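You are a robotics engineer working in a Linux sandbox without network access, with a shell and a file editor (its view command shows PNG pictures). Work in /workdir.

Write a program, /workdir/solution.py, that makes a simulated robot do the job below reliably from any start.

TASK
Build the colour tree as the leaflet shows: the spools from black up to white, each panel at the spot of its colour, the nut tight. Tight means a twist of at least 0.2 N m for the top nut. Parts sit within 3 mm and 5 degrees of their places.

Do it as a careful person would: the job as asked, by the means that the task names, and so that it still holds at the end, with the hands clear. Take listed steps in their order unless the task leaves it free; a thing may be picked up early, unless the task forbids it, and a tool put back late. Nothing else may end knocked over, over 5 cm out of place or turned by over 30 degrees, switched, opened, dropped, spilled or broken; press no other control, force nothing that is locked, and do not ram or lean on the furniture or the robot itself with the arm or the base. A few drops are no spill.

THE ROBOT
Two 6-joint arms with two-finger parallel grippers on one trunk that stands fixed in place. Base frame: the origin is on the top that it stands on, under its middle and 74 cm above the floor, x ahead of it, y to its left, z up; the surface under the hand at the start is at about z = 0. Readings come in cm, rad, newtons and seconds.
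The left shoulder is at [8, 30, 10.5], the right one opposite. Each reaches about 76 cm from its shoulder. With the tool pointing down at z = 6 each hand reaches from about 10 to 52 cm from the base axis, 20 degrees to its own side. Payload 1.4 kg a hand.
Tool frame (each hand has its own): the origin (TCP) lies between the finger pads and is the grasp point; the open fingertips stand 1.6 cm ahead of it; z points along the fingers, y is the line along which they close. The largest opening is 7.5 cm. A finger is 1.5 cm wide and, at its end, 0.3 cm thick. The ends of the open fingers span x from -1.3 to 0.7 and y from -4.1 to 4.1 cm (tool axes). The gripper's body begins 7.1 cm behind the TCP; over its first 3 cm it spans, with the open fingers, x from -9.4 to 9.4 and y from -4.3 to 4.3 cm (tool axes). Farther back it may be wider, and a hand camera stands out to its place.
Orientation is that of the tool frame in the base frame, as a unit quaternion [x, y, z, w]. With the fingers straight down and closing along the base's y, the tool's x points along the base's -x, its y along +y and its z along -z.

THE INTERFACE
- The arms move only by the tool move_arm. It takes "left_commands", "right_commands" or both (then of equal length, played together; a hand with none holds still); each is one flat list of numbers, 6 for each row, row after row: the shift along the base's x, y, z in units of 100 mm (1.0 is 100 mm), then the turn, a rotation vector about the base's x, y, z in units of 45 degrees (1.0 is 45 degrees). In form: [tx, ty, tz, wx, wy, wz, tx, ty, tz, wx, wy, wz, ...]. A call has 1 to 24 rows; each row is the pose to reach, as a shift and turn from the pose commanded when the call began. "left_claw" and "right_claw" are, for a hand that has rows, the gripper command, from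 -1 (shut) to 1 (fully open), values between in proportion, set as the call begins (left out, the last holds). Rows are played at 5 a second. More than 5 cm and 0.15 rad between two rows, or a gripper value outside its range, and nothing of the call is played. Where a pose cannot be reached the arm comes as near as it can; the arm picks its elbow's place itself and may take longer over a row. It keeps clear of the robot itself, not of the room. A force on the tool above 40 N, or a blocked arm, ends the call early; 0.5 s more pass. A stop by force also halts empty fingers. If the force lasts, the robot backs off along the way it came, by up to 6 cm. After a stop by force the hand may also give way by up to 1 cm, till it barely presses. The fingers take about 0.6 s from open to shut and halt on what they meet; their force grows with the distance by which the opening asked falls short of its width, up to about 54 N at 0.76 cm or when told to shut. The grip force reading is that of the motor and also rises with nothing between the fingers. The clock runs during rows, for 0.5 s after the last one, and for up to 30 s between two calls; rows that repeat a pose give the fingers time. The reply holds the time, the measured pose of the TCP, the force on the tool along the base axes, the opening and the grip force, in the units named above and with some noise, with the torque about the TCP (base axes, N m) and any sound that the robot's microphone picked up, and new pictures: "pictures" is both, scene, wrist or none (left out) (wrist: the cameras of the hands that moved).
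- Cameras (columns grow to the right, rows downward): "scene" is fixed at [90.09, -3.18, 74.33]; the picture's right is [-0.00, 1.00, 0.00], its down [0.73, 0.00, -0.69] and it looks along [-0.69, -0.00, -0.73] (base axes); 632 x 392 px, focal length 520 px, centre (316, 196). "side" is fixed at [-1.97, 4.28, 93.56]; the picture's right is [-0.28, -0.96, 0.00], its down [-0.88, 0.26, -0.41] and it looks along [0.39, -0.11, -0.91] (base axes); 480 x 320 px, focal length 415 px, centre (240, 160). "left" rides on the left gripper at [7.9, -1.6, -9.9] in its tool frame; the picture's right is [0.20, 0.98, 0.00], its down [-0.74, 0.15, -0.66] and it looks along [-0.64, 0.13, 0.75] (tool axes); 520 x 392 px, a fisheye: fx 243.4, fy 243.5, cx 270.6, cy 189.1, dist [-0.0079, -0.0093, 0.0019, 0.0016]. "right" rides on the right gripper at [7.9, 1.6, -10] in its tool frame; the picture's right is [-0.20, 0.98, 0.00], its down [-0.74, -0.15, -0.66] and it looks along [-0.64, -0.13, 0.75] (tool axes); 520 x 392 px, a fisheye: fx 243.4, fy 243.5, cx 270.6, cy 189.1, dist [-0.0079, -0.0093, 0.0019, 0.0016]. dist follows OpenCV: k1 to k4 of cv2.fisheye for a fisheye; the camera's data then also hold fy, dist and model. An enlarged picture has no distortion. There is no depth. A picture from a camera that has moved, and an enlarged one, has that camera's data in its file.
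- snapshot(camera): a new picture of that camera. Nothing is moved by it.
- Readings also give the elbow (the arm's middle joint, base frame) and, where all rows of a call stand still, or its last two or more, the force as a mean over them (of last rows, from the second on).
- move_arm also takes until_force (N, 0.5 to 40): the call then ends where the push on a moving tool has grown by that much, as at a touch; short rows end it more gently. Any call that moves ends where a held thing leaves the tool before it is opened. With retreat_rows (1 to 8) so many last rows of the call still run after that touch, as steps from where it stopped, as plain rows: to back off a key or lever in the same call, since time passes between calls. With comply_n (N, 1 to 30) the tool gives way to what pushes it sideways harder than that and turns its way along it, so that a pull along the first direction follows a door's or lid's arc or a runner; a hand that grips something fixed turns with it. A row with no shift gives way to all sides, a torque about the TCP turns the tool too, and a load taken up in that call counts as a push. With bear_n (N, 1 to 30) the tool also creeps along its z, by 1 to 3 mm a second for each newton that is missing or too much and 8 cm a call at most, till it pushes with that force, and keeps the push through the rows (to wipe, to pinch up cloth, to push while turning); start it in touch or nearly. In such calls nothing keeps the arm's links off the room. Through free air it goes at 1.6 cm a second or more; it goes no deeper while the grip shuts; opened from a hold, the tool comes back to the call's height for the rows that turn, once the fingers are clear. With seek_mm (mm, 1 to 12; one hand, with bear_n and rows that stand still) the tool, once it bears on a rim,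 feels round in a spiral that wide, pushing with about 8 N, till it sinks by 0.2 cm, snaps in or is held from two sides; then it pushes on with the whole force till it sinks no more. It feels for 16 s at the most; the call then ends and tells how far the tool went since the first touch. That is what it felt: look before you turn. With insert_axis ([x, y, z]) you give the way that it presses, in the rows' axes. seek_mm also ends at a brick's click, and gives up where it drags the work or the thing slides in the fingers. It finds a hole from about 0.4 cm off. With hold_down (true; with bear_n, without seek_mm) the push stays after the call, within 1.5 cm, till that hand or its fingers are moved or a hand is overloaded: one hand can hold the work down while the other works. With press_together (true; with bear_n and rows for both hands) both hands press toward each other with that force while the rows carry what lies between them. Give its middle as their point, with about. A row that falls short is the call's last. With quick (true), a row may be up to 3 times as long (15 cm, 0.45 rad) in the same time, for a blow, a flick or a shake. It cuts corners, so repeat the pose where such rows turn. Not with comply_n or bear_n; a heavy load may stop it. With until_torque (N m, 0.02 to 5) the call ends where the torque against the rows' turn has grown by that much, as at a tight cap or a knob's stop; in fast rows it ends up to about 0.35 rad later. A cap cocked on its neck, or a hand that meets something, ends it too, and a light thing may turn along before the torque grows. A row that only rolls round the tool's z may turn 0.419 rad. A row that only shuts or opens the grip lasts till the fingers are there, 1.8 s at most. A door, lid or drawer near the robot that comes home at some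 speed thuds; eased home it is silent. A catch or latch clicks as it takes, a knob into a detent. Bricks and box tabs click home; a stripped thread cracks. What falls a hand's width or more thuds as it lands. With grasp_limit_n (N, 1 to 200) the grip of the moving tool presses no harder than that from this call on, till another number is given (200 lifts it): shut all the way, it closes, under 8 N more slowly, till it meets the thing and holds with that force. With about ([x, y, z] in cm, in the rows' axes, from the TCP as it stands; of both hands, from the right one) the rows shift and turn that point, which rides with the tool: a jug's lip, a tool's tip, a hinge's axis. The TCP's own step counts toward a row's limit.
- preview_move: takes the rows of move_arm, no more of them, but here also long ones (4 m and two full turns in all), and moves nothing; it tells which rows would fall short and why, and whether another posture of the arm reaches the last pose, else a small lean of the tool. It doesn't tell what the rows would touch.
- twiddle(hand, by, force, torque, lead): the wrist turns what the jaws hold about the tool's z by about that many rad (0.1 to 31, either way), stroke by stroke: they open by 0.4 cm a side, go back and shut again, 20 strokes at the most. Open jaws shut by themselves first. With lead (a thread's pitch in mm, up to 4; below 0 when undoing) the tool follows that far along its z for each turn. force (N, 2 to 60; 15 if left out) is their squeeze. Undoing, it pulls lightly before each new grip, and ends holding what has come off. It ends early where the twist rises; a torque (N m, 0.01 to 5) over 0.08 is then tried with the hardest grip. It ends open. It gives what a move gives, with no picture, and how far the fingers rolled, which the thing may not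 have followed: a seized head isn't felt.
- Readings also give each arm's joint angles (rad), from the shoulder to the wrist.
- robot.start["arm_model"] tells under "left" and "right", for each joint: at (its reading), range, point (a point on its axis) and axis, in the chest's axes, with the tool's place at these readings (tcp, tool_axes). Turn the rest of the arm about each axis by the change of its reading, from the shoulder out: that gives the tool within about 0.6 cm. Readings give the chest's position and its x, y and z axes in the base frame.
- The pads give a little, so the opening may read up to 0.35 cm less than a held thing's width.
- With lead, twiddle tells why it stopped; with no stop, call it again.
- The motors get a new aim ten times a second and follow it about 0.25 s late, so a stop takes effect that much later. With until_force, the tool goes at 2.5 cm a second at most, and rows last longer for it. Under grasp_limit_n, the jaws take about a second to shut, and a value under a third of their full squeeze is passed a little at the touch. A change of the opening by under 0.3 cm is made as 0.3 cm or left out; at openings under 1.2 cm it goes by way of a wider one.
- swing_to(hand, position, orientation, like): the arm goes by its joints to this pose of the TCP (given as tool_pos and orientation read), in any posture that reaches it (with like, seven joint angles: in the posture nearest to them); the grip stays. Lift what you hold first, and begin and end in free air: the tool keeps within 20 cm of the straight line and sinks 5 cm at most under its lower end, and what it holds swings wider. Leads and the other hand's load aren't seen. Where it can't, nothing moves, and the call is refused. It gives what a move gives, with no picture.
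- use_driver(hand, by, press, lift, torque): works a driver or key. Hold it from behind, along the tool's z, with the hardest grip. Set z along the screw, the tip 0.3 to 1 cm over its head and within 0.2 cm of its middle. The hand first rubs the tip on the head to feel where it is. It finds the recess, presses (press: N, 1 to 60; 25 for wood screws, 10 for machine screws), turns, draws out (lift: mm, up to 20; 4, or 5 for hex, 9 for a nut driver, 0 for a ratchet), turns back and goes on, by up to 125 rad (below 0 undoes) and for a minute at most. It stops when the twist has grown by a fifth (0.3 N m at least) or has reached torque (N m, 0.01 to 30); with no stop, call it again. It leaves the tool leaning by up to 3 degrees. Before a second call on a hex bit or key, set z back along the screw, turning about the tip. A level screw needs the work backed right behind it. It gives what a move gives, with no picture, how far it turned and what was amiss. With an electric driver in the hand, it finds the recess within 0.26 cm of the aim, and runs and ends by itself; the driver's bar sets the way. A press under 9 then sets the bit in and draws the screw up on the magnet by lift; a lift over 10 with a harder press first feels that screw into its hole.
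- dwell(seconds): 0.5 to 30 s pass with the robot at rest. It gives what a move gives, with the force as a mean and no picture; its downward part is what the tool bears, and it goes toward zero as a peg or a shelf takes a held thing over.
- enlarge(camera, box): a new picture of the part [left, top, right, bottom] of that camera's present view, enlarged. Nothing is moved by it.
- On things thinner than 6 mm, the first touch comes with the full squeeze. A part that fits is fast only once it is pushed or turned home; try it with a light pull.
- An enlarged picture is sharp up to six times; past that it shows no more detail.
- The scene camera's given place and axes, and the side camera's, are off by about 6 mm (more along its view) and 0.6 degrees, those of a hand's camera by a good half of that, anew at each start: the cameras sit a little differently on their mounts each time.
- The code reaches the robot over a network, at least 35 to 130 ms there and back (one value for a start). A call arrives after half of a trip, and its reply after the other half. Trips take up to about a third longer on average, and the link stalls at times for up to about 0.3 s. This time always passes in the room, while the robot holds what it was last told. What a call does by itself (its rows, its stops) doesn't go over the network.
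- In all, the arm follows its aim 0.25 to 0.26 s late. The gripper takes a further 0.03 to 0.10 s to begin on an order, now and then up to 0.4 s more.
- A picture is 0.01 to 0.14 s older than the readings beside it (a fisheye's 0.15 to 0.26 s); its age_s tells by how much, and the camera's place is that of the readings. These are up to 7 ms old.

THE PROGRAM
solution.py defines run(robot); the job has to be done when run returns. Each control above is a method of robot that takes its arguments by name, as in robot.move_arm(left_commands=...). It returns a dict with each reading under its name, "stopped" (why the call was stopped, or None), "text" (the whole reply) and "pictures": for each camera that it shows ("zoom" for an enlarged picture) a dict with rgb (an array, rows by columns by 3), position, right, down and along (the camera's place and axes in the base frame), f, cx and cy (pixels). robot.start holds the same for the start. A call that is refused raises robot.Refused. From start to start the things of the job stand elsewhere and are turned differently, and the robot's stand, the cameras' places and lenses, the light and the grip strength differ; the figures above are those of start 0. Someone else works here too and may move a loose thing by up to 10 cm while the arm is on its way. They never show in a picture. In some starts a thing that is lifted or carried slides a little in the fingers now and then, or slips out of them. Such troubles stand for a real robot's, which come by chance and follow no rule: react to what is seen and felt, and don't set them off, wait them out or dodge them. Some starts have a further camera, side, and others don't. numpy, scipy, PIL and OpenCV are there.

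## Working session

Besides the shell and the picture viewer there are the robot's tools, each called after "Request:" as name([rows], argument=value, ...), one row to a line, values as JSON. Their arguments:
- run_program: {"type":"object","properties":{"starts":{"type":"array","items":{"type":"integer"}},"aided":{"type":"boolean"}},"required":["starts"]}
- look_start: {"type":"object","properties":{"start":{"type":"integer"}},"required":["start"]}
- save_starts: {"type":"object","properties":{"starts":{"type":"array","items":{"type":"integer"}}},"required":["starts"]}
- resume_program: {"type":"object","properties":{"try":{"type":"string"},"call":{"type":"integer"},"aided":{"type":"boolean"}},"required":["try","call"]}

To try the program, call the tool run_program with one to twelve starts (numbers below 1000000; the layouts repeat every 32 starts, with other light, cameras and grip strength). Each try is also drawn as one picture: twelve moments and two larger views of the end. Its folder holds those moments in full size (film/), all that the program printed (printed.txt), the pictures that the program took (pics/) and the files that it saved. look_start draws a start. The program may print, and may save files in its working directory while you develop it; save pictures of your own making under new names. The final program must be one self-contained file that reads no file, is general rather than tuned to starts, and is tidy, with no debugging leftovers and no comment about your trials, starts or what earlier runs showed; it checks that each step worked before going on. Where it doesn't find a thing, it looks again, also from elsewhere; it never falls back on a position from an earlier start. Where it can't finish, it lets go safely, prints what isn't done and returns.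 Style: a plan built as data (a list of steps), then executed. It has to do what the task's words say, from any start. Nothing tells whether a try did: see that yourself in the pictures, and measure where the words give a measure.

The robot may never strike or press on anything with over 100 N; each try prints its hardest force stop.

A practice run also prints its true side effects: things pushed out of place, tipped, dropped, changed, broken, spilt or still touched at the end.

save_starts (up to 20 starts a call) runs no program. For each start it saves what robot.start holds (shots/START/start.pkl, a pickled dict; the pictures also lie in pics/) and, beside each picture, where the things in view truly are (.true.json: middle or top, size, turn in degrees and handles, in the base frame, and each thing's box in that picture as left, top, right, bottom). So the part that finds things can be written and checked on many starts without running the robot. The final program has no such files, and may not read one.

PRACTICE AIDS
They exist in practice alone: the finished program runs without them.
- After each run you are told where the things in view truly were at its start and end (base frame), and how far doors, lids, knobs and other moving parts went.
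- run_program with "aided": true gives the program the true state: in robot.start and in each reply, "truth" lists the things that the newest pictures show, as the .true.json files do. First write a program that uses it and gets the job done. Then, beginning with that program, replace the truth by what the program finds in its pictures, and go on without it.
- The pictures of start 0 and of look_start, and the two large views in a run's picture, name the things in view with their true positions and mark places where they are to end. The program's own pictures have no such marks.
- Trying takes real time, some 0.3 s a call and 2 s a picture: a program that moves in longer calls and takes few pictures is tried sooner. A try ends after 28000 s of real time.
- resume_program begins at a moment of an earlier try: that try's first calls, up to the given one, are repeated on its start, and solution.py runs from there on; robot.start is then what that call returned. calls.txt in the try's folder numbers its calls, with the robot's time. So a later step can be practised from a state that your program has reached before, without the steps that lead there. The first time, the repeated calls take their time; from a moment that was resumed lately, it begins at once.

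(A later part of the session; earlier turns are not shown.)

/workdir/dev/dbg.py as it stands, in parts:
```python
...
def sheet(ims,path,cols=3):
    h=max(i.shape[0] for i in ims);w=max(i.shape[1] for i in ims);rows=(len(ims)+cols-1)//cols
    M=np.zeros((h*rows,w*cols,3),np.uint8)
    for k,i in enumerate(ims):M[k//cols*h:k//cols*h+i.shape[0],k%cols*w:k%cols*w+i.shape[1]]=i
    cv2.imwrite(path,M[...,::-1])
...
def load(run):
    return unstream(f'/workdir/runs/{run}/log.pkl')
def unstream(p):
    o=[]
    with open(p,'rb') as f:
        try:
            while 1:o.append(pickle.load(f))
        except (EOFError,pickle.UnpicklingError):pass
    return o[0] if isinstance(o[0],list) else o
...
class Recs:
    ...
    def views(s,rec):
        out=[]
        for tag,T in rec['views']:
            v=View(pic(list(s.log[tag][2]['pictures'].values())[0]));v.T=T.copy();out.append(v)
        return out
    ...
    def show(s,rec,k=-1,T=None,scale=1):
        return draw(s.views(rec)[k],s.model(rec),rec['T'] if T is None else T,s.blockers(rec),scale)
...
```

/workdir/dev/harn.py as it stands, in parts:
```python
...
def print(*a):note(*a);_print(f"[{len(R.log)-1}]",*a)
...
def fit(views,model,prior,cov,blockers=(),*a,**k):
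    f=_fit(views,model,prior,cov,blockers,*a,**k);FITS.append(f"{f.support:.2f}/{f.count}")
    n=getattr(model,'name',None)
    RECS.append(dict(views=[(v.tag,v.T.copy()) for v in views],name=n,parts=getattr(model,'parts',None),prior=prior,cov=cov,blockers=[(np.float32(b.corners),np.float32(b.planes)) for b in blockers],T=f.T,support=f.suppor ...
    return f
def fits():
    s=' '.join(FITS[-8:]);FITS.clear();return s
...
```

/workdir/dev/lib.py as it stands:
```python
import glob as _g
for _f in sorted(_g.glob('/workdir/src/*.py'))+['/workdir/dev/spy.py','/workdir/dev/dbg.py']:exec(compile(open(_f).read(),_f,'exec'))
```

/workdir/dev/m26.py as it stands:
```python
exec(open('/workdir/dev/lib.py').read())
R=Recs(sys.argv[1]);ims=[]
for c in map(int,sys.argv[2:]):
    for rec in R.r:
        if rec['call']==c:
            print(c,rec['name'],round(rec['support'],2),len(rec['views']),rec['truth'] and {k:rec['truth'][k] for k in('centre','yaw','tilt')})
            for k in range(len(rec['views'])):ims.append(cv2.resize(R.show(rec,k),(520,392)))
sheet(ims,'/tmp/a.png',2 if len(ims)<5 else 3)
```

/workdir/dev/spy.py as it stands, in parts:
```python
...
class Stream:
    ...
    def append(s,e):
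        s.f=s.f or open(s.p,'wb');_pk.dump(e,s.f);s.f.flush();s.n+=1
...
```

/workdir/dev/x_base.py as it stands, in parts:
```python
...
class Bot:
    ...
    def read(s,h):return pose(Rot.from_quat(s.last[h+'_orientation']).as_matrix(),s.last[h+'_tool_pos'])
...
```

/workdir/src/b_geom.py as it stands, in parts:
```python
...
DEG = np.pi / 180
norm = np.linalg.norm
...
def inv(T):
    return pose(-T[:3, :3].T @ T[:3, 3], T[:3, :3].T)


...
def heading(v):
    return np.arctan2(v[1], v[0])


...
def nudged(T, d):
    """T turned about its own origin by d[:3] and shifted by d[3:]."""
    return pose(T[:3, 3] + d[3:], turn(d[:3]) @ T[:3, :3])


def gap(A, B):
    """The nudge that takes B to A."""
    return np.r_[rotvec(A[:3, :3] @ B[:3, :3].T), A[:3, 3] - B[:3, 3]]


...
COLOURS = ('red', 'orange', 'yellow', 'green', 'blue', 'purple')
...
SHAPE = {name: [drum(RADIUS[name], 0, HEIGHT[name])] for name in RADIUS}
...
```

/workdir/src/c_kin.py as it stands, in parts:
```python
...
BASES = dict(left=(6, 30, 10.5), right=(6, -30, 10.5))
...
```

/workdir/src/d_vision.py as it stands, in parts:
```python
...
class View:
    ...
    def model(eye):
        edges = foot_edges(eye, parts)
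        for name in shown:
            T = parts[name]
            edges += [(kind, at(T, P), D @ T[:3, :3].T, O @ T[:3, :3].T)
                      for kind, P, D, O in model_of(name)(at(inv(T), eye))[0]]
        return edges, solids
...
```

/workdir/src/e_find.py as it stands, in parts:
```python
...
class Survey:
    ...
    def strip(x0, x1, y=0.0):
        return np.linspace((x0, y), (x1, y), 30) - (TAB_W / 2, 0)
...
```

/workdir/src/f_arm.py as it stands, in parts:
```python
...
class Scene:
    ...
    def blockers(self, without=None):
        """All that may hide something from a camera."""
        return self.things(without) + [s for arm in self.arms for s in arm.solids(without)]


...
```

```bash
cd /workdir && export OMP_NUM_THREADS=1 OPENBLAS_NUM_THREADS=1 && python3 - <<'E'
exec(open('/workdir/dev/lib.py').read())
R=Recs('034_start32')
for rec in R.r:
    if 1136<=rec['call']<=1167:print(rec['call'],rec['name'],round(rec['support'],2),[t for t,_ in rec['views']],rec['T'][:3,3],rec['truth']['centre'])
E
python3 dev/m26.py 034_start32 1164 1167; sed -n 1137,1170p runs/034_start32/calls.txt | cut -c1-150
```

```text
1142 foot 0.68 [1139, 1140, 1141, 1142] [40.   -3.42 -0.11] [40.0, -3.3, 8.2]
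1142 nut 0.71 [1139, 1140, 1141, 1142] [40.05 -3.46 16.15] [40.0, -3.3, 16.9]
1145 foot 0.55 [1143, 1144, 1145] [40.05 -3.42  0.02] [40.0, -3.3, 8.2]
1145 nut 0.6 [1143, 1144, 1145] [40.06 -3.45 16.15] [40.0, -3.3, 16.9]
1167 foot 0.44 [1164, 1165, 1166, 1167] [40.03 -3.34 -0.02] [40.0, -3.3, 8.2]
1167 foot 0.44 4 {'centre': [40.0, -3.3, 8.2], 'yaw': 161.0, 'tilt': 0}
1137 1178.4 s move_arm
1138 1183.4 s move_arm
1139 1183.6 s snapshot
1140 1183.7 s enlarge
1141 1183.9 s enlarge
1142 1184.0 s enlarge
1143 1184.6 s enlarge
1144 1184.8 s enlarge
1145 1184.9 s enlarge
1146 1187.1 s move_arm
1147 1188.1 s move_arm
1148 1189.2 s move_arm
1149 1191.2 s move_arm
1150 1195.5 s move_arm
1151 1197.0 s move_arm
1152 1201.2 s move_arm
1153 1203.1 s move_arm
1154 1207.1 s move_arm
1155 1208.4 s move_arm
1156 1212.4 s move_arm
1157 1214.4 s move_arm
1158 1218.5 s move_arm
1159 1219.8 s move_arm
1160 1223.8 s move_arm
1161 1225.7 s move_arm
1162 1229.7 s move_arm
1163 1230.9 s move_arm
1164 1231.1 s snapshot
1165 1231.2 s enlarge
1166 1231.4 s enlarge
1167 1231.5 s enlarge
1168 1233.4 s move_arm
1169 1234.8 s move_arm
1170 1237.0 s move_arm
```

View /tmp/a.png

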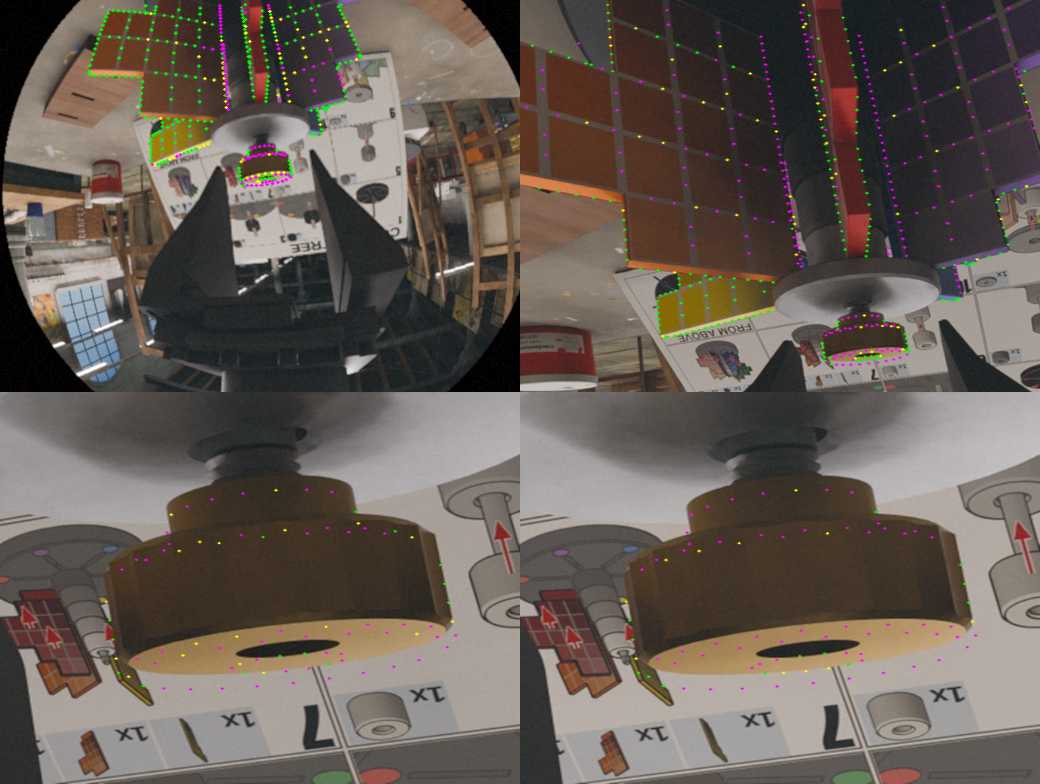

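```bash
cd /workdir && export OMP_NUM_THREADS=1 OPENBLAS_NUM_THREADS=1 && cat > dev/m27.py <<'E'
# slides of held parts as the holder's camera saw them
exec(open('/workdir/dev/lib.py').read())
for d in sorted(sum((glob.glob(f'/workdir/runs/{p}*') for p in sys.argv[1:]),[])):
    log=[(n,k,{a:b for a,b in r.items() if a!='pictures'} if isinstance(r,dict) else r) for n,k,r in unstream(d+'/log.pkl')];recs=unstream(d+'/fits.pkl')
    state_=[];cur={s:None for s in BASES}
    for i,(n,k,r) in enumerate(log):
        if isinstance(r,dict) and 'left_gripper_force' in r:
            cur={s:((cur[s] or i) if r[s+'_gripper_force']>5 and r[s+'_gripper_width']>.2 else None) for s in BASES}
        state_.append(cur)
    last={};out=[]
    for rec in recs:
        tag,T=rec['views'][0];cam=log[tag][1].get('camera')
        if rec['name'] not in SHAPE or rec['name']=='foot' or cam not in BASES or not state_[tag][cam] or rec['support']<.4:continue
        P=inv(T)@rec['T'];key=cam,state_[tag][cam],rec['name']
        if key in last:
            g=gap(P,last[key][1]);a=norm(g[:3])/DEG if rec['name'] in COLOURS else np.arccos(min(1,P[:3,2]@last[key][1][:3,2]))/DEG
            if norm(g[3:])>.25 or a>2.5:out.append(f"[{last[key][0]}-{tag}] {rec['name'][:6]} {norm(g[3:]):.1f}/{a:.0f}")
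        last[key]=tag,P
    print(d.split('/')[-1],len(out),' '.join(out[:12]))
E
python3 dev/m27.py 032 034; sed -n 4,16p runs/034_start38/notes.txt | cut -c1-200
```

```text
032_start33 1 [778-780] purple 0.3/0
032_start35 0 
032_start46 4 [968-980] purple 0.3/1 [1004-1016] purple 0.4/2 [1016-1028] purple 0.4/1 [1028-1040] purple 0.5/2
034_start32 7 [267-270] white 0.3/3 [839-844] blue 0.3/1 [981-990] green 0.4/1 [999-1010] green 0.4/1 [1010-1019] green 0.4/1 [1019-1028] green 0.4/1 [1028-1037] green 0.3/1
034_start34 24 [245-248] light  0.4/2 [302-305] white 0.3/0 [520-525] orange 0.6/2 [776-801] purple 0.8/3 [801-813] purple 0.3/1 [825-837] purple 0.3/1 [837-849] purple 0.5/1 [849-863] purple 0.4/1 [863-875] purple 0.5/2 [875-887] purple 0.4/2 [923-935] purple 0.3/4 [985-997] purple 0.8/3
034_start35 1 [1170-1178] green 0.3/0
034_start36 8 [447-452] yellow 0.4/0 [938-1063] blue 0.4/12 [1100-1104] blue 0.3/3 [1171-1207] blue 0.7/1 [1207-1219] blue 0.3/1 [1219-1233] blue 0.3/0 [1233-1433] blue 0.8/6 [1433-1438] blue 2.0/8
034_start37 16 [339-343] yellow 0.3/0 [695-699] purple 0.6/3 [730-737] purple 0.4/0 [812-823] purple 0.5/2 [823-832] purple 0.4/1 [832-841] purple 0.4/2 [850-859] purple 0.4/1 [886-897] purple 0.3/2 [906-915] purple 0.4/1 [924-935] purple 0.4/3 [935-944] purple 0.3/2 [953-967] purple 0.3/1
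034_start38 0 
034_start39 0 
034_start41 0 
034_start42 3 [336-339] white 0.3/1 [703-713] red 0.4/1 [731-740] red 0.4/2
034_start43 7 [390-402] yellow 0.3/1 [450-462] yellow 0.3/1 [520-525] orange 0.3/1 [525-541] orange 0.4/1 [1042-1047] green 0.3/2 [1131-1140] green 0.3/1 [1140-1149] green 0.3/1
[82] > put the black spool on the rod
[88]  loc l 0.75/200 [-0.2  0.2  0. ] err[-0.34 -0.08  0.02] tilt 0.2/0
[95]  loc l 0.73/186 [-0.1 -0.1 -0. ] err[-0.05 -0.02  0.11] tilt 0.5/0
[100]   w 0.71/308 1 [-0.    0.05 18.19] [0.6] Fz -2
[106]   w 0.70/349 1 [ 0.04 -0.21 16.69] [0.9] Fz 2
[111]   w 0.68/349 1 [-0.05 -0.06 16.64] [0.9] Fz 1
[116]   w 0.70/372 1 [-0.03 -0.05 15.59] [1.1] Fz 2
[127]  sits black True 0.86/711 0.73/364 [0.01 0.02 0.02] [0.1 0.  0. ]
[127] > put the dark grey spool on the rod
[133]  loc r 0.76/196 [-0.2 -0.2 -0.1] err[-0.1  -0.43 -0.13] tilt 0.1/0
[140]  loc r 0.70/176 [-0.   0.1  0. ] err[-0.12 -0.32  0.04] tilt 0.0/0
[148]   w 0.60/222 2 [-0.07 -0.01 18.11] [0.3] Fz -2
[157]   w 0.57/222 2 [ 0.09  0.22 16.77] [1.1] Fz 1
```

```bash
cd /workdir && awk '/> put the purple/,/> put the green/' runs/034_start34/notes.txt | cut -c1-130 | head -90; grep -n "Trouble\|survey" runs/034_start3[489]/notes.txt runs/034_start41/notes.txt | cut -c1-200 | grep -v "034_start34.*see that" | head -24
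```

```text
[756] > put the purple panel in its slot
[762]  loc l 0.72/222 [-0.1  0.1  0. ] err[-0.17 -0.06 -0.09] tilt 2.0/2 yaw 0.5
[769]  empty True 0.89/30 cant 0.3
[771]  loc l 0.78/216 [-0.1  0.1  0.1] err[-0.23 -0.18  0.01] tilt 0.9/0 yaw 0.2
[786]   w 0.50/536 3 [ 1.53 -0.08  2.93] [ 0.2 -0.4 -0. ] Fz 0
[799]   w 0.39/33 3 [-0.21  0.38  1.86] [0.7 1.  0.4] Fz 1
[811]   w 0.16/286 3 [-0.05  0.26  1.6 ] [0.3 0.3 1.6] Fz 1
[823]   w 0.13/293 3 [0.25 0.18 1.99] [ 0.4 -0.4  1.1] Fz 0
[835]   w 0.17/291 3 [-0.05  0.09  1.95] [0.5 0.2 1.3] Fz 1
[847]   w 0.16/296 3 [-0.   -0.03  1.88] [0.3 0.4 1.9] Fz 0
[859]   w 0.25/212 3 [-0.02  0.11  1.38] [0.9 0.2 1.9] Fz 10
[873]   w 0.16/296 3 [-0.31  0.17  1.95] [-0.1  0.1 -1.1] Fz 2
[885]   w 0.16/305 3 [ 0.1  -0.14  2.1 ] [-0.1  0.   0.4] Fz 1
[897]   w 0.17/301 3 [-0.07 -0.01  1.62] [0.2 0.6 1.1] Fz 0
[909]   w 0.19/308 3 [-0.09 -0.1   1.75] [-0.3  0.7  1.6] Fz 2
[921]   w 0.24/303 3 [ 0.14 -0.12  2.14] [-0.6 -0.1  1.9] Fz 1
[933]   w 0.46/308 3 [-0.01 -0.18  1.94] [-0.6 -0.  -1.8] Fz 2
[945]   w 0.48/12 3 [ 0.02 -0.02  1.76] [-0.6 -0.3 -2.7] Fz 1
[957]   w 0.35/15 3 [-0.02  0.11  1.46] [-0.6 -0.6 -2.5] Fz 8
[971]   w 0.52/546 3 [-0.33  0.05  1.82] [ 0.   0.8 -0.9] Fz 1
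[983]   w 0.42/45 3 [-0.11 -0.05  2.  ] [-0.   0.8 -1.4] Fz 0
[995]   w 0.46/33 3 [ 0.08 -0.02  1.84] [-0.1 -0.  -0. ] Fz 1
[1007]   w 0.18/278 3 [-0.    0.34  1.63] [0.3 0.3 2.2] Fz 2
[1019]   w 0.17/215 3 [0.25 0.84 1.64] [ 2.7 -0.9  1.3] Fz 1
[1031]   w 0.32/544 3 [ 0.66 -0.03  1.29] [-0.5 -2.3  1.1] Fz 1
[1043]   w 0.27/565 3 [ 0.71 -0.07  1.35] [-1.3 -2.5 -1.4] Fz 2
[1055]   w 0.28/311 3 [-0.45 -0.73  3.22] [-1.7  2.2  4.1] Fz 2
[1055] Trouble with "put the purple panel in its slot": it does not come to rest over its place
[1055] regain
[1070]   w 0.35/350 3 [ 1.12 -0.25  2.67] [-0.5  0.3  0.4] Fz -1
[1083]   w 0.20/282 3 [-0.24  0.27  1.92] [ 0.7  1.  -1.2] Fz 1
[1095]   w 0.55/525 3 [-0.1  -0.26  1.93] [-0.  -0.2 -4.5] Fz 0
[1107]   w 0.51/33 3 [-0.01  0.05  2.  ] [-0.1 -0.7 -0.7] Fz 2
[1119]   w 0.00/0 3 [0.06 0.15 1.05] [ 0.1 -0.6 -0.2] Fz 0
[1131]  sits purple True 0.69/1302 0.48/564 0.82/1369 0.70/342 [ 0.04  0.09 -0.03] [ 0.5 -0.1  0.4]
[1131] > put the blue panel in its slot
[1137]  loc l 0.78/214 [-0.1 -0.4 -0. ] err[-0.23 -0.28 -0.09] tilt 2.4/2 yaw 0.3
[1143]  empty True 0.94/32 cant 0.0
[1145]  loc l 0.72/226 [ 0. -0.  0.] err[-0.28 -0.34  0.08] tilt 1.0/1 yaw -0.1
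[1156]   w 0.49/397 2 [1.66 0.22 3.04] [0.8 0.3 0.3] Fz 0
[1166]   w 0.47/48 2 [-0.36 -0.01  1.9 ] [0.4 1.1 0.2] Fz 1
[1175]   w 0.53/492 2 [-0.06  0.15  1.91] [ 0.5  1.  -0. ] Fz 1
[1184]   w 0.47/51 2 [ 0.06 -0.11  1.75] [ 0.3  0.9 -0. ] Fz 2
[1193]   w 0.54/492 2 [ 0.02 -0.01  1.97] [0.4 0.9 0. ] Fz 2
[1202]   w 0.26/21 2 [-0.11  0.32  1.  ] [0.8 0.8 0.1] Fz 2
[1214]  sits blue None 0.70/686 0.47/552 0.78/1148 0.50/300 [0. 0. 0.] [0. 0. 0.]
[1214] Trouble with "put the blue panel in its slot": no camera sees it together with the foot
[1214] regain
[1298] survey foot [-0.2 -0.2] -0.2 gre 0.4/1 blu 0.1/-0 dis 0.4 nut 0.5 base [[0.1, -0.7], [-0.3, -0.3]] t 1052
[1307]  sits blue True 0.65/969 0.57/616 0.58/1378 0.46/249 [ 0.02  0.08 -0.03] [ 0.4 -0.3  0.3]
[1307] > put the green panel in its slot
runs/034_start34/notes.txt:3:[82] survey foot [-0.2 -0.2] -0.2 red 0.5/1 ora 0.3/1 yel 0.4/1 gre 0.4/1 blu 0.3/1 pur 0.2/0 bla 0.3 dar 0.1 mid 0.4 lig 0.3 whi 0.3 dis 0.3 nut 0.5 base [[0.2, -0.8], [-
runs/034_start34/notes.txt:124:[1055] Trouble with "put the purple panel in its slot": it does not come to rest over its place
runs/034_start34/notes.txt:143:[1214] Trouble with "put the blue panel in its slot": no camera sees it together with the foot
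runs/034_start34/notes.txt:145:[1298] survey foot [-0.2 -0.2] -0.2 gre 0.4/1 blu 0.1/-0 dis 0.4 nut 0.5 base [[0.1, -0.7], [-0.3, -0.3]] t 1052
runs/034_start34/notes.txt:182:[1703] Trouble with "put the disc on the rod": the left hand does not follow
runs/034_start34/notes.txt:184:[1787] survey foot [-0.2 -0.2] -0.2 dis 0.4 nut 0.5 base [[0.0, -0.7], [-0.4, -0.3]] t 1407
runs/034_start34/notes.txt:214:[2224] survey foot [-0.2 -0.2] -0.2 pur MISSING base [[-0.0, -0.6], [-0.3, -0.3]] t 2028
runs/034_start34/notes.txt:217:[2359] survey foot [-0.2 -0.2] -0.2 pur MISSING base [[0.0, -0.6], [-0.3, -0.3]] t 2238
runs/034_start34/notes.txt:220:[2440] survey foot [-0.2 -0.2] -0.2 pur 0.5/1 base [[0.0, -0.7], [-0.3, -0.3]] t 2340
runs/034_start34/notes.txt:224:[2582] survey foot [-0.2 -0.2] -0.2 pur MISSING base [[0.0, -0.6], [-0.3, -0.3]] t 2569
runs/034_start38/notes.txt:3:[82] survey foot [-0. -0.] -0.7 red 0.7/0 ora 0.2/0 yel 0.4/-0 gre 0.6/0 blu 0.2/-0 pur 0.2/0 bla 0.3 dar 0.2 mid 0.6 lig 0.2 whi 0.1 dis 0.2 nut 0.6 base [[-1.4, 0.1], [1
runs/034_start38/notes.txt:22:[196] Trouble with "put the middle grey spool on the rod": the middle grey part is not where it was
runs/034_start38/notes.txt:24:[278] survey foot [-0. -0.] -0.7 red 0.5/-0 ora 0.3/0 yel 0.4/-0 gre 0.6/0 blu 0.3/0 pur 0.2/0 mid 23.0 lig 0.1 whi 0.2 dis 0.2 nut 0.4 base [[-1.4, 0.1], [1.3, 0.0]] t 3
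runs/034_start38/notes.txt:26:[289] Trouble with "put the middle grey spool on the rod": it does not sit in its place
runs/034_start38/notes.txt:28:[369] survey foot [-0. -0.] -0.7 red 0.4/-0 ora 0.3/0 yel 0.4/-0 gre 0.6/0 blu 0.2/-0 pur 0.2/0 lig 0.1 whi 0.1 dis 0.3 nut 0.4 base [[-1.4, 0.1], [1.2, 0.0]] t 477
runs/034_start38/notes.txt:30:[378] Trouble with "put the middle grey spool on the rod": it does not sit in its place
runs/034_start38/notes.txt:32:[460] survey foot [-0. -0.] -0.7 red 0.4/0 ora 0.3/0 yel 0.3/-0 gre 0.5/0 blu 0.3/0 pur 0.3/0 lig 0.1 whi 0.2 dis 0.3 nut 0.4 base [[-1.4, 0.1], [1.2, 0.0]] t 618
runs/034_start38/notes.txt:34:[472] Trouble with "put the middle grey spool on the rod": it does not sit in its place
runs/034_start38/notes.txt:36:[555] survey foot [-0. -0.] -0.7 red 0.5/0 ora 0.3/0 yel 0.4/-0 gre 0.6/0 blu 0.2/0 pur 0.2/0 lig 0.1 whi 0.2 dis 0.3 nut 0.4 base [[-1.4, 0.0], [1.3, -0.0]] t 758
runs/034_start38/notes.txt:38:[567] Trouble with "put the middle grey spool on the rod": it does not sit in its place
runs/034_start39/notes.txt:3:[83] survey foot [-0.  -0.1] 0.4 red 0.1/0 ora 0.7/-0 yel 0.2/-0 gre 0.1/0 blu 1.1/0 pur 0.6/0 bla 0.1 dar 0.1 mid 0.1 lig 0.1 whi 0.2 dis 0.2 nut 0.3 base [[-0.3, -0.5], 
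runs/034_start39/notes.txt:16:[150] Trouble with "put the dark grey spool on the rod": the dark grey part is not where it was
runs/034_start39/notes.txt:18:[232] survey foot [-0.  -0.1] 0.4 red 0.2/-1 ora 0.6/0 yel 0.2/-1 gre 0.2/-0 blu 0.7/0 pur 0.4/0 dar 19.1 mid 0.1 lig 0.1 whi 0.1 dis 0.2 nut 0.2 base [[-0.2, -0.7], [-0.
runs/034_start39/notes.txt:20:[243] Trouble with "put the dark grey spool on the rod": no camera sees it together with the foot
```

```bash
cd /workdir && export OMP_NUM_THREADS=1 OPENBLAS_NUM_THREADS=1 && python3 - <<'E'
exec(open('/workdir/dev/lib.py').read())
R=Recs('034_start34');ims=[]
for rec in R.r:
    if 812<=rec['call']<=835:
        cam=R.log[rec['views'][0][0]][1]['camera']
        print(rec['call'],cam,rec['name'],round(rec['support'],2),[t for t,_ in rec['views']],rec['T'][:3,3],round(heading(rec['T'][:3,0])/DEG,1),rec['truth']['centre'],rec['truth']['yaw'],rec['truth']['tilt'])
        if rec['name']=='purple' and rec['call']<=823:
            for k in (0,-2,-1):ims.append(cv2.resize(R.show(rec,k%len(rec['views'])),(520,392)))
sheet(ims,'/tmp/a.png',3)
E
```

```text
816 left foot 0.69 [813, 814, 815, 816] [37.19 19.02 -0.02] 77.6 [37.4, 19.3, 8.2] 78.0 0
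816 left purple 0.55 [813, 814, 815, 816] [41.04 20.65  3.09] 19.4 [43.2, 20.8, 10.0] 16.0 1
820 right foot 0.68 [817, 818, 819, 820] [37.13 19.09  0.  ] 77.8 [37.4, 19.3, 8.2] 78.0 0
820 right purple 0.52 [817, 818, 819, 820] [41.09 20.53  3.08] 18.8 [43.2, 20.8, 10.0] 16.0 1
823 scene foot 0.8 [821, 822, 823] [37.2 19.1 -0. ] 77.8 [37.4, 19.3, 8.2] 78.0 0
823 scene purple 0.13 [821, 822, 823] [41.09 20.53  3.08] 18.8 [43.2, 20.8, 10.0] 16.0 1
828 left foot 0.7 [825, 826, 827, 828] [37.17 19.03 -0.  ] 77.7 [37.4, 19.3, 8.2] 78.0 0
828 left purple 0.54 [825, 826, 827, 828] [40.81 20.38  3.14] 19.6 [43.0, 20.6, 9.9] 16.0 1
832 right foot 0.67 [829, 830, 831, 832] [37.16 19.09 -0.  ] 77.8 [37.4, 19.3, 8.2] 78.0 0
832 right purple 0.49 [829, 830, 831, 832] [40.83 20.36  3.03] 19.0 [43.0, 20.6, 9.9] 16.0 1
835 scene foot 0.8 [833, 834, 835] [37.2  19.1  -0.01] 77.8 [37.4, 19.3, 8.2] 78.0 0
835 scene purple 0.17 [833, 834, 835] [40.85 20.33  3.02] 19.3 [43.0, 20.6, 9.9] 16.0 1
```

View /tmp/a.png

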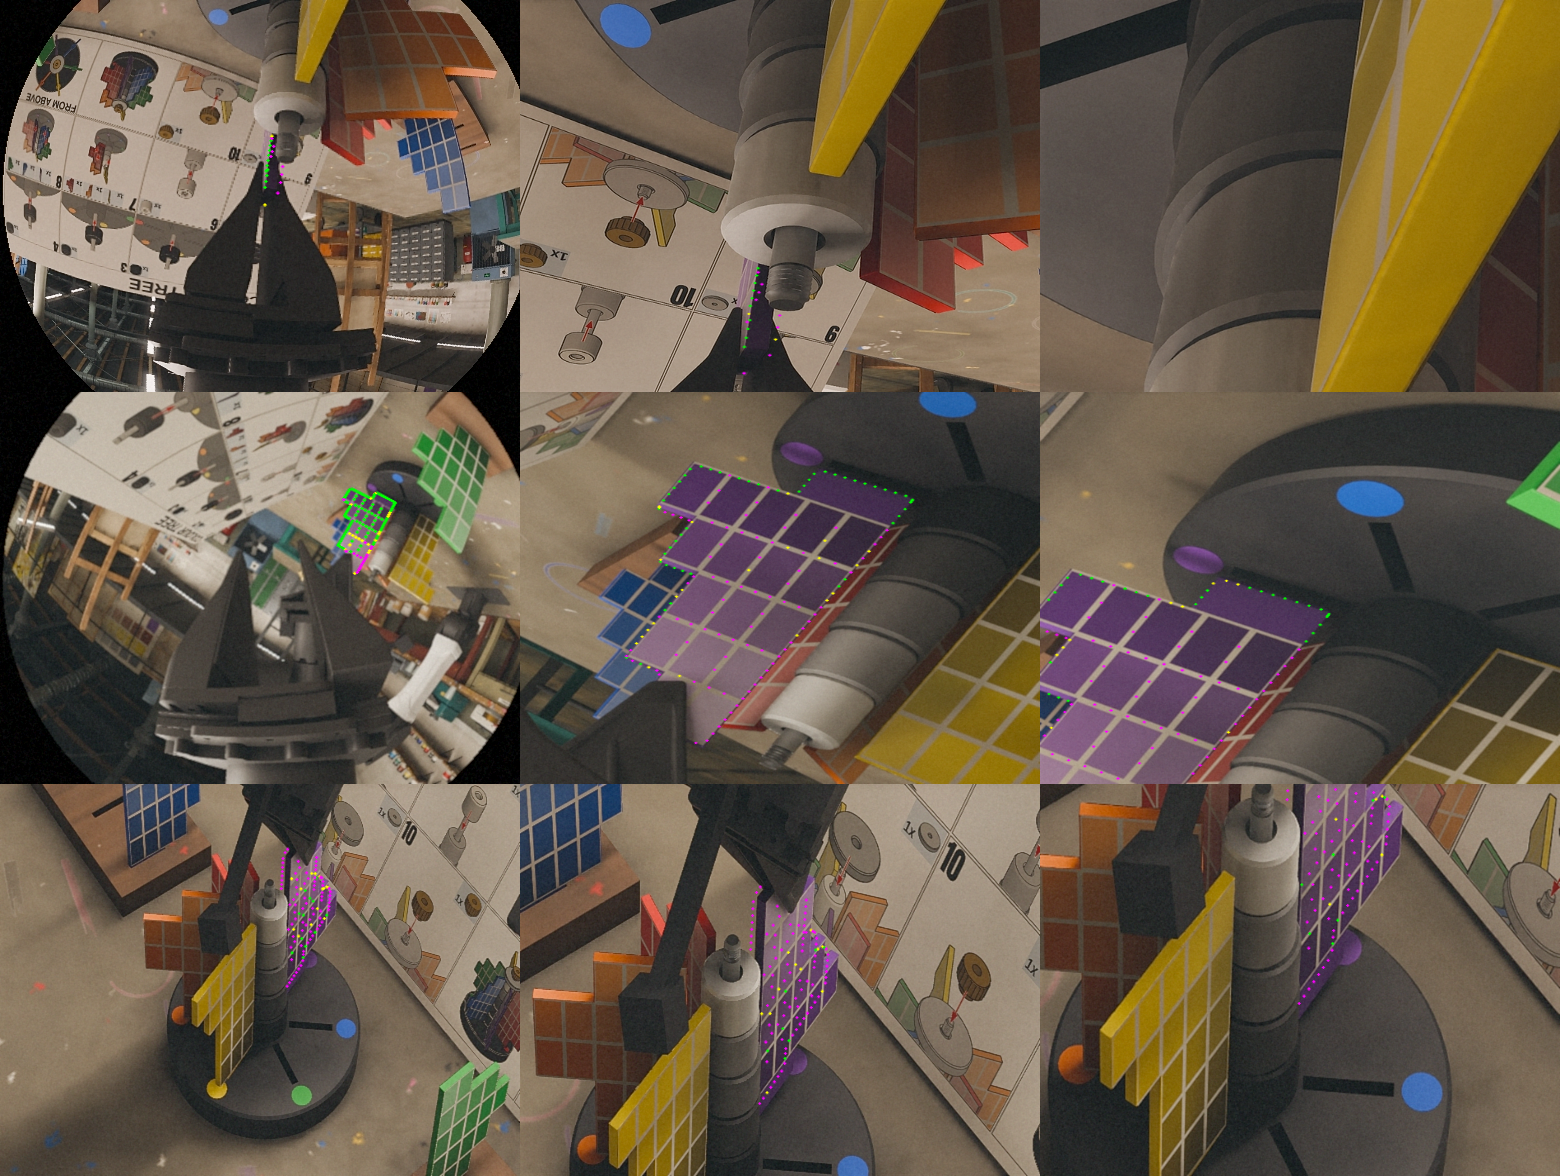

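```bash
cd /workdir && export OMP_NUM_THREADS=1 OPENBLAS_NUM_THREADS=1 && sed -n 150,192p runs/034_start34/notes.txt | cut -c1-120; python3 - <<'E'
exec(open('/workdir/dev/lib.py').read())
log=load('034_start34')
for i in range(1690,1708):
    n,k,r=log[i]
    if n=='move_arm':print(i,len(k.get('left_commands',[]))//6,np.round(k.get('left_commands',[0]*6)[-6:],2),r['left_tool_pos'],r['left_contact_force'],r['left_gripper_width'],r['stopped'],np.round(r['left_joint angles'],2))
    else:print(i,n,k.get('camera'))
print([t for t in log[1699][2].get('truth',[]) if 'disc' in t['name']])
E
```

```text
[1323]  loc l 0.80/192 [-0. -0.  0.] err[ 0.05 -0.14 -0.  ] tilt 0.9/1 yaw 0.7
[1338]   w 0.58/964 3 [ 1.23 -0.12  2.65] [-0.1  0.8  0.6] Fz 1
[1351]   w 0.59/951 3 [-0.29 -0.2   1.93] [-0.4  0.5  0.4] Fz 0
[1363]   w 0.57/986 3 [0.   0.17 2.15] [-0.2  0.2  0. ] Fz 1
[1375]   w 0.57/972 3 [-0.04  0.07  1.64] [-0.2  0.4  0.2] Fz 1
[1387]   w 0.57/966 3 [ 0.02 -0.01  1.84] [-0.2  0.4  0. ] Fz 1
[1399]   w 0.58/450 3 [ 0.04 -0.05  1.56] [0.2 0.2 0.3] Fz 14
[1413]   w 0.60/946 3 [-0.23 -0.27  2.  ] [-0.7  0.7  0.2] Fz 1
[1425]   w 0.57/992 3 [-0.05  0.12  2.06] [-0.2  0.6 -0.1] Fz 2
[1437]   w 0.07/27 3 [-0.05  0.    1.66] [-0.4  0.6  0. ] Fz 1
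[1449]   w 0.58/965 3 [ 0.09 -0.04  1.84] [-0.4  0.6 -0.3] Fz 1
[1461]   w 0.57/965 3 [0.1  0.03 1.93] [-0.2  0.6 -0.3] Fz 1
[1473]   w 0.57/971 3 [-0.02 -0.03  1.88] [-0.4  0.6 -0.2] Fz 1
[1485]   w 0.57/454 3 [-0.03 -0.08  1.57] [-0.1  0.4 -0.3] Fz 14
[1499]   w 0.56/30 3 [-0.07 -0.25  1.8 ] [-0.6  0.6  0. ] Fz 1
[1511]   w 0.56/991 3 [0.02 0.1  2.21] [-0.3  0.4 -0.1] Fz 1
[1523]   w 0.55/971 3 [-0.02 -0.01  1.69] [-0.4  0.5  0. ] Fz 1
[1535]   w 0.56/24 3 [-0.04 -0.1   1.57] [-0.2  0.2  0.1] Fz 15
[1549]   w 0.60/27 3 [-0.08 -0.23  1.86] [-0.7  0.3  0.2] Fz 1
[1561]   w 0.57/988 3 [-0.02  0.09  2.06] [-0.3  0.3  0.2] Fz 2
[1573]   w 0.56/972 3 [-0.02  0.02  1.85] [-0.4  0.3  0.2] Fz 0
[1585]   w 0.58/457 3 [-0.03 -0.09  1.58] [-0.3  0.2  0.3] Fz 15
[1599]   w 0.60/931 3 [-0.06 -0.24  1.96] [-0.8  0.3  0.2] Fz 1
[1611]   w 0.56/978 3 [-0.03 -0.09  1.83] [-0.7  0.3  0.3] Fz 1
[1623]   w 0.56/964 3 [0.02 0.16 2.02] [-0.5  0.2  0.1] Fz 0
[1635]   w 0.56/974 3 [-0.03  0.06  1.73] [-0.6  0.3  0.3] Fz 2
[1647]   w 0.00/0 3 [-0.03  0.06  0.92] [-0.6  0.3  0.6] Fz 0
[1664]  sits green False 0.44/968 0.56/1171 0.51/612 0.73/1288 0.82/366 [-0.    0.03 -0.02] [-3.1  0.1  0.2]
[1670]  loc r 0.74/180 [-0.   0.1 -0.1] err[-0.06 -0.05  0.03] tilt 3.4/3 yaw 0.2
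[1691]  sits green True 0.54/1617 0.68/340 0.56/1453 0.58/240 0.75/1516 0.75/339 [-0.06  0.04  0.03] [0.1 0.  0.5]
[1691] > put the disc on the rod
[1697]  loc l 0.78/234 [ 0.  -0.2 -0. ] err[-0.46 -0.46 -0.01] tilt 0.2/0
[1703] Trouble with "put the disc on the rod": the left hand does not follow
[1703] regain
[1787] survey foot [-0.2 -0.2] -0.2 dis 0.4 nut 0.5 base [[0.0, -0.7], [-0.4, -0.3]] t 1407
[1792]  loc l 0.78/236 [-0.   0.   0.1] err[-0.46 -0.28  0.11] tilt 0.1/0
[1802]  loc l 0.81/210 [ 1.   0.2 -0. ] err[-0.37 -0.25  0.11] tilt 2.5/2
[1807]   w 0.60/1128 1 [-0.06  0.45 17.93] [0.5] Fz -2
[1813]   w 0.59/1094 1 [-0.05  0.13 16.73] [0.8] Fz 1
[1818]   w 0.59/1099 1 [-0.05  0.1  16.57] [1.] Fz 1
[1823]   w 0.57/996 1 [-0.02  0.12 15.61] [0.9] Fz 1
[1833]  sits disc True 0.53/1038 0.81/420 0.69/1250 0.80/294 [-0.02  0.02 -0.02] [ 0.  -0.1  0. ]
[1833] > start the nut on its thread
1690 enlarge scene
1691 enlarge scene
1692 0 [0 0 0 0 0 0] [24.6, 39.32, 36.83] [-0.8, -0.3, -0.7] 1.82 None [-0.5  -0.62  0.    1.51  1.18  1.53  0.01]
1693 preview_move None
1694 2 [0. 0. 0. 0. 0. 0.] [24.64, 39.2, 36.82] [-0.3, 0.7, 0.1] 7.48 None [-0.49 -0.62  0.    1.51  1.18  1.53  0.02]
1695 17 [-1.49  0.98 -2.94 -0.05  0.54 -0.56] [9.59, 49.02, 7.69] [-0.3, 0.0, 0.4] 7.48 None [-1.73 -0.29  0.    2.29  1.21  0.92 -1.74]
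1696 snapshot left
1697 enlarge left
1698 5 [ 0.02 -0.   -0.31 -0.   -0.   -0.  ] [9.92, 48.91, 4.53] [-0.7, 0.3, 0.5] 7.48 None [-1.71 -0.26  0.    2.4   1.07  0.92 -1.73]
1699 4 [ 0.17  0.   -0.23 -0.01 -0.   -0.  ] [11.57, 48.49, 2.33] [-7.6, -3.6, 17.2] 7.42 None [-1.63 -0.25  0.    2.49  0.92  0.92 -1.61]
1700 2 [ 0.    0.05 -0.02 -0.    0.   -0.  ] [11.6, 48.52, 2.25] [-5.4, -6.1, 19.4] 7.42 None [-1.63 -0.22  0.    2.47  0.94  0.92 -1.6 ]
1701 2 [-0.    0.05 -0.    0.06 -0.01 -0.01] [11.58, 48.53, 2.24] [-7.3, -5.8, 20.6] 7.42 None [-1.64 -0.23  0.    2.48  0.92  0.91 -1.62]
1702 2 [ 0.    0.05 -0.    0.04 -0.   -0.01] [11.55, 48.49, 2.15] [-9.3, -6.9, 25.0] 7.39 None [-1.64 -0.23  0.    2.49  0.92  0.9  -1.63]
1703 2 [-0.03 -0.2   0.01 -0.13  0.01  0.03] [11.54, 48.47, 2.36] [-3.4, -0.6, 11.3] 7.45 None [-1.64 -0.24  0.    2.49  0.93  0.9  -1.63]
1704 2 [0. 0. 0. 0. 0. 0.] [11.54, 48.46, 2.36] [-4.2, -0.5, 9.7] 7.45 None [-1.64 -0.24  0.    2.49  0.93  0.9  -1.63]
1705 7 [-0.25  0.01  0.34  0.01  0.01  0.01] [9.32, 48.54, 5.43] [0.3, -0.2, -0.1] 7.48 None [-1.77 -0.25  0.    2.36  1.16  0.9  -1.78]
1706 0 [0 0 0 0 0 0] [9.32, 48.53, 5.44] [0.0, -0.2, -1.1] 7.48 None [-1.77 -0.25  0.    2.36  1.16  0.9  -1.78]
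1707 18 [ 1.57 -0.93  3.15  0.08 -0.53  0.56] [25.2, 39.18, 37.28] [-0.4, 0.2, -2.1] 7.48 None [-0.47 -0.61  0.    1.5   1.17  1.54  0.02]
[{'name': 'top disc', 'centre': [12.2, 48.2, 0.4], 'size': [5.6, 5.6, 0.8], 'yaw': -82.0, 'tilt': 0, 'foot_top_z': [0.0, 0.8]}]
```

```bash
cd /workdir && cat > dev/m28.py <<'E'
# hover -> push outcome for panels, from the notes
import re,glob,sys
rows=[]
for f in sorted(sum((glob.glob(f'/workdir/runs/{p}*/notes.txt') for p in sys.argv[1:]),[])):
    prev=None;step=''
    for l in open(f):
        if '> ' in l[:10]:step=l.split('> ')[1].strip();prev=None
        m=re.search(r' w (\S+) (\d) \[(.*?)\] \[(.*?)\] Fz (\S+)',l)
        if m and 'panel' in step:
            p=[float(x) for x in m[3].split()];a=[float(x) for x in m[4].split()];F=int(m[5])
            if prev and 1.66<prev[0][2]<2.08 and abs(prev[0][1])<.11 and (p[2]<1.3 or F>=6):rows.append((f.split('/')[-2][-2:],step.split()[2][:3],prev[0],prev[1],p,F))
            prev=p,a
ok=[r for r in rows if r[4][2]<1.3];print(len(ok),len(rows))
print('ok y',sorted(round(r[2][1],2) for r in ok))
for r in rows:
    if r[4][2]>=1.3 and r[0]!='36':print(r)
E
python3 dev/m28.py 032 034
```

```text
53 75
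ok y [-0.06, -0.04, -0.04, -0.04, -0.04, -0.03, -0.03, -0.03, -0.03, -0.02, -0.02, -0.02, -0.02, -0.01, -0.01, -0.01, -0.01, -0.01, -0.01, -0.01, -0.01, -0.01, 0.0, -0.0, 0.0, 0.0, 0.0, 0.0, 0.01, 0.01, 0.01, 0.01, 0.01, 0.01, 0.02, 0.02, 0.02, 0.02, 0.02, 0.03, 0.03, 0.03, 0.04, 0.05, 0.05, 0.05, 0.05, 0.05, 0.06, 0.06, 0.06, 0.07, 0.08]
('32', 'gre', [0.03, 0.07, 2.01], [-0.0, -0.3, 0.1], [0.04, -0.02, 1.58], 8)
('34', 'pur', [-0.0, -0.03, 1.88], [0.3, 0.4, 1.9], [-0.02, 0.11, 1.38], 10)
('34', 'pur', [0.02, -0.02, 1.76], [-0.6, -0.3, -2.7], [-0.02, 0.11, 1.46], 8)
('34', 'gre', [0.02, -0.01, 1.84], [-0.2, 0.4, 0.0], [0.04, -0.05, 1.56], 14)
('34', 'gre', [-0.02, -0.03, 1.88], [-0.4, 0.6, -0.2], [-0.03, -0.08, 1.57], 14)
('34', 'gre', [-0.02, -0.01, 1.69], [-0.4, 0.5, 0.0], [-0.04, -0.1, 1.57], 15)
('34', 'gre', [-0.02, 0.02, 1.85], [-0.4, 0.3, 0.2], [-0.03, -0.09, 1.58], 15)
('35', 'yel', [-0.03, -0.03, 1.94], [0.1, 1.1, 0.5], [-0.18, -0.12, 1.63], 8)
('37', 'pur', [-0.01, 0.01, 1.87], [0.1, -0.1, -0.3], [0.02, 0.58, 1.42], 14)
('37', 'pur', [-0.06, 0.01, 1.78], [0.3, -0.1, -0.4], [-0.07, 0.18, 1.52], 16)
('37', 'pur', [0.05, -0.07, 1.93], [-0.1, 0.3, -1.0], [0.03, 0.26, 1.46], 14)
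('37', 'pur', [0.06, -0.01, 2.02], [0.1, -0.2, -1.2], [0.05, 0.23, 1.5], 13)
('37', 'pur', [0.03, -0.03, 1.94], [0.1, -0.0, -1.6], [0.06, 0.48, 1.44], 10)
('43', 'gre', [-0.03, 0.03, 1.83], [0.4, -0.9, -0.5], [-0.02, -0.08, 1.37], 7)
('43', 'gre', [0.01, 0.08, 2.02], [-0.0, -0.1, -0.2], [-0.32, 0.2, 1.6], 7)
```

```bash
cd /workdir && export OMP_NUM_THREADS=1 OPENBLAS_NUM_THREADS=1 && cat > dev/m29.py <<'E'
# support of true and of false foot fits
exec(open('/workdir/dev/lib.py').read())
rng=np.random.default_rng(0);tr=[];nu=[]
for run in sys.argv[1:]:
    R=Recs(run);recs=[r for r in R.r if r['name']=='foot' and len(r['views'])>2]
    tr+=[r['support'] for r in recs]
    for rec in [recs[k] for k in rng.choice(len(recs),12)]:
        a=rng.uniform(0,7);P=nudged(rec['prior'],np.r_[0,0,rng.uniform(-.3,.3),rng.uniform(2.5,6)*np.array([np.cos(a),np.sin(a),0])])
        f=fit(R.views(rec),R.model(rec),P,rec['cov'],R.blockers(rec));nu.append((round(f.support,2),f.count))
    del R
print('true',np.percentile(tr,[0,.5,1,2,5,10,50]).round(2),len(tr));print(sorted(nu)[::-1][:20],np.median([n[0] for n in nu]))
E
python3 dev/m29.py 034_start32 034_start34 034_start37 034_start42 034_start43; grep -h " sits " runs/034_start3[89]/notes.txt runs/034_start41/notes.txt | cut -c1-150 | head -22
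```

```text
true [0.11 0.43 0.44 0.46 0.52 0.56 0.71] 1164
[(np.float64(0.27), 1117), (np.float64(0.27), 619), (np.float64(0.24), 638), (np.float64(0.23), 1132), (np.float64(0.23), 220), (np.float64(0.22), 1239), (np.float64(0.21), 833), (np.float64(0.21), 287), (np.float64(0.2), 931), (np.float64(0.2), 870), (np.float64(0.2), 607), (np.float64(0.19), 1478), (np.float64(0.19), 700), (np.float64(0.18), 715), (np.float64(0.17), 586), (np.float64(0.17), 395), (np.float64(0.16), 790), (np.float64(0.16), 761), (np.float64(0.15), 1232), (np.float64(0.15), 583)] 0.13
[127]  sits black True 0.86/711 0.73/364 [0.01 0.02 0.02] [0.1 0.  0. ]
[190]  sits dark grey True 0.76/910 0.58/360 0.79/524 0.60/159 0.85/1086 0.63/294 [ 0.04  0.   -0.01] [-0.1  0.   0. ]
[289]  sits middle grey False 0.81/914 0.24/340 0.83/885 0.58/237 0.87/969 0.23/252 [ 0.19 -0.05 -0.9 ] [0.  0.3 0. ]
[378]  sits middle grey False 0.77/793 0.26/316 0.77/712 0.58/237 [ 0.19 -0.04 -0.9 ] [ 0.   0.3 -0. ]
[472]  sits middle grey False 0.78/762 0.28/264 0.79/906 0.58/237 0.83/768 0.23/252 [ 0.19 -0.04 -0.9 ] [0.  0.3 0. ]
[567]  sits middle grey False 0.79/832 0.24/316 0.80/897 0.57/237 0.87/972 0.23/252 [ 0.19 -0.04 -0.88] [0.1 0.3 0. ]
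[145]  sits black True 0.82/746 0.66/360 0.83/748 0.69/297 [-0.03 -0.03 -0.01] [-0.1 -0.1  0. ]
[243]  sits dark grey None 0.77/808 0.30/316 0.86/678 0.18/111 0.85/891 0.26/276 [0. 0. 0.] [0. 0. 0.]
[338]  sits dark grey None 0.80/960 0.33/256 0.86/960 0.30/228 0.84/858 0.26/276 [0. 0. 0.] [0. 0. 0.]
[431]  sits dark grey None 0.75/871 0.37/300 0.86/930 0.26/228 0.84/882 0.27/276 [0. 0. 0.] [0. 0. 0.]
[524]  sits dark grey None 0.69/870 0.21/344 0.87/920 0.27/228 0.80/591 0.30/147 [0. 0. 0.] [0. 0. 0.]
[132]  sits black True 0.79/754 0.63/384 0.86/490 0.65/147 [-0.03 -0.01  0.  ] [-0.  0.  0.]
[268]  sits dark grey None 0.79/902 0.27/332 0.85/868 0.27/225 [0. 0. 0.] [0. 0. 0.]
[357]  sits dark grey None 0.79/845 0.25/316 0.84/800 0.36/261 [0. 0. 0.] [0. 0. 0.]
[450]  sits dark grey None 0.83/926 0.34/360 0.86/925 0.28/222 0.92/1031 0.30/294 [0. 0. 0.] [0. 0. 0.]
[557]  sits dark grey None 0.81/890 0.27/352 0.85/955 0.26/225 0.75/739 0.19/294 [0. 0. 0.] [0. 0. 0.]
```

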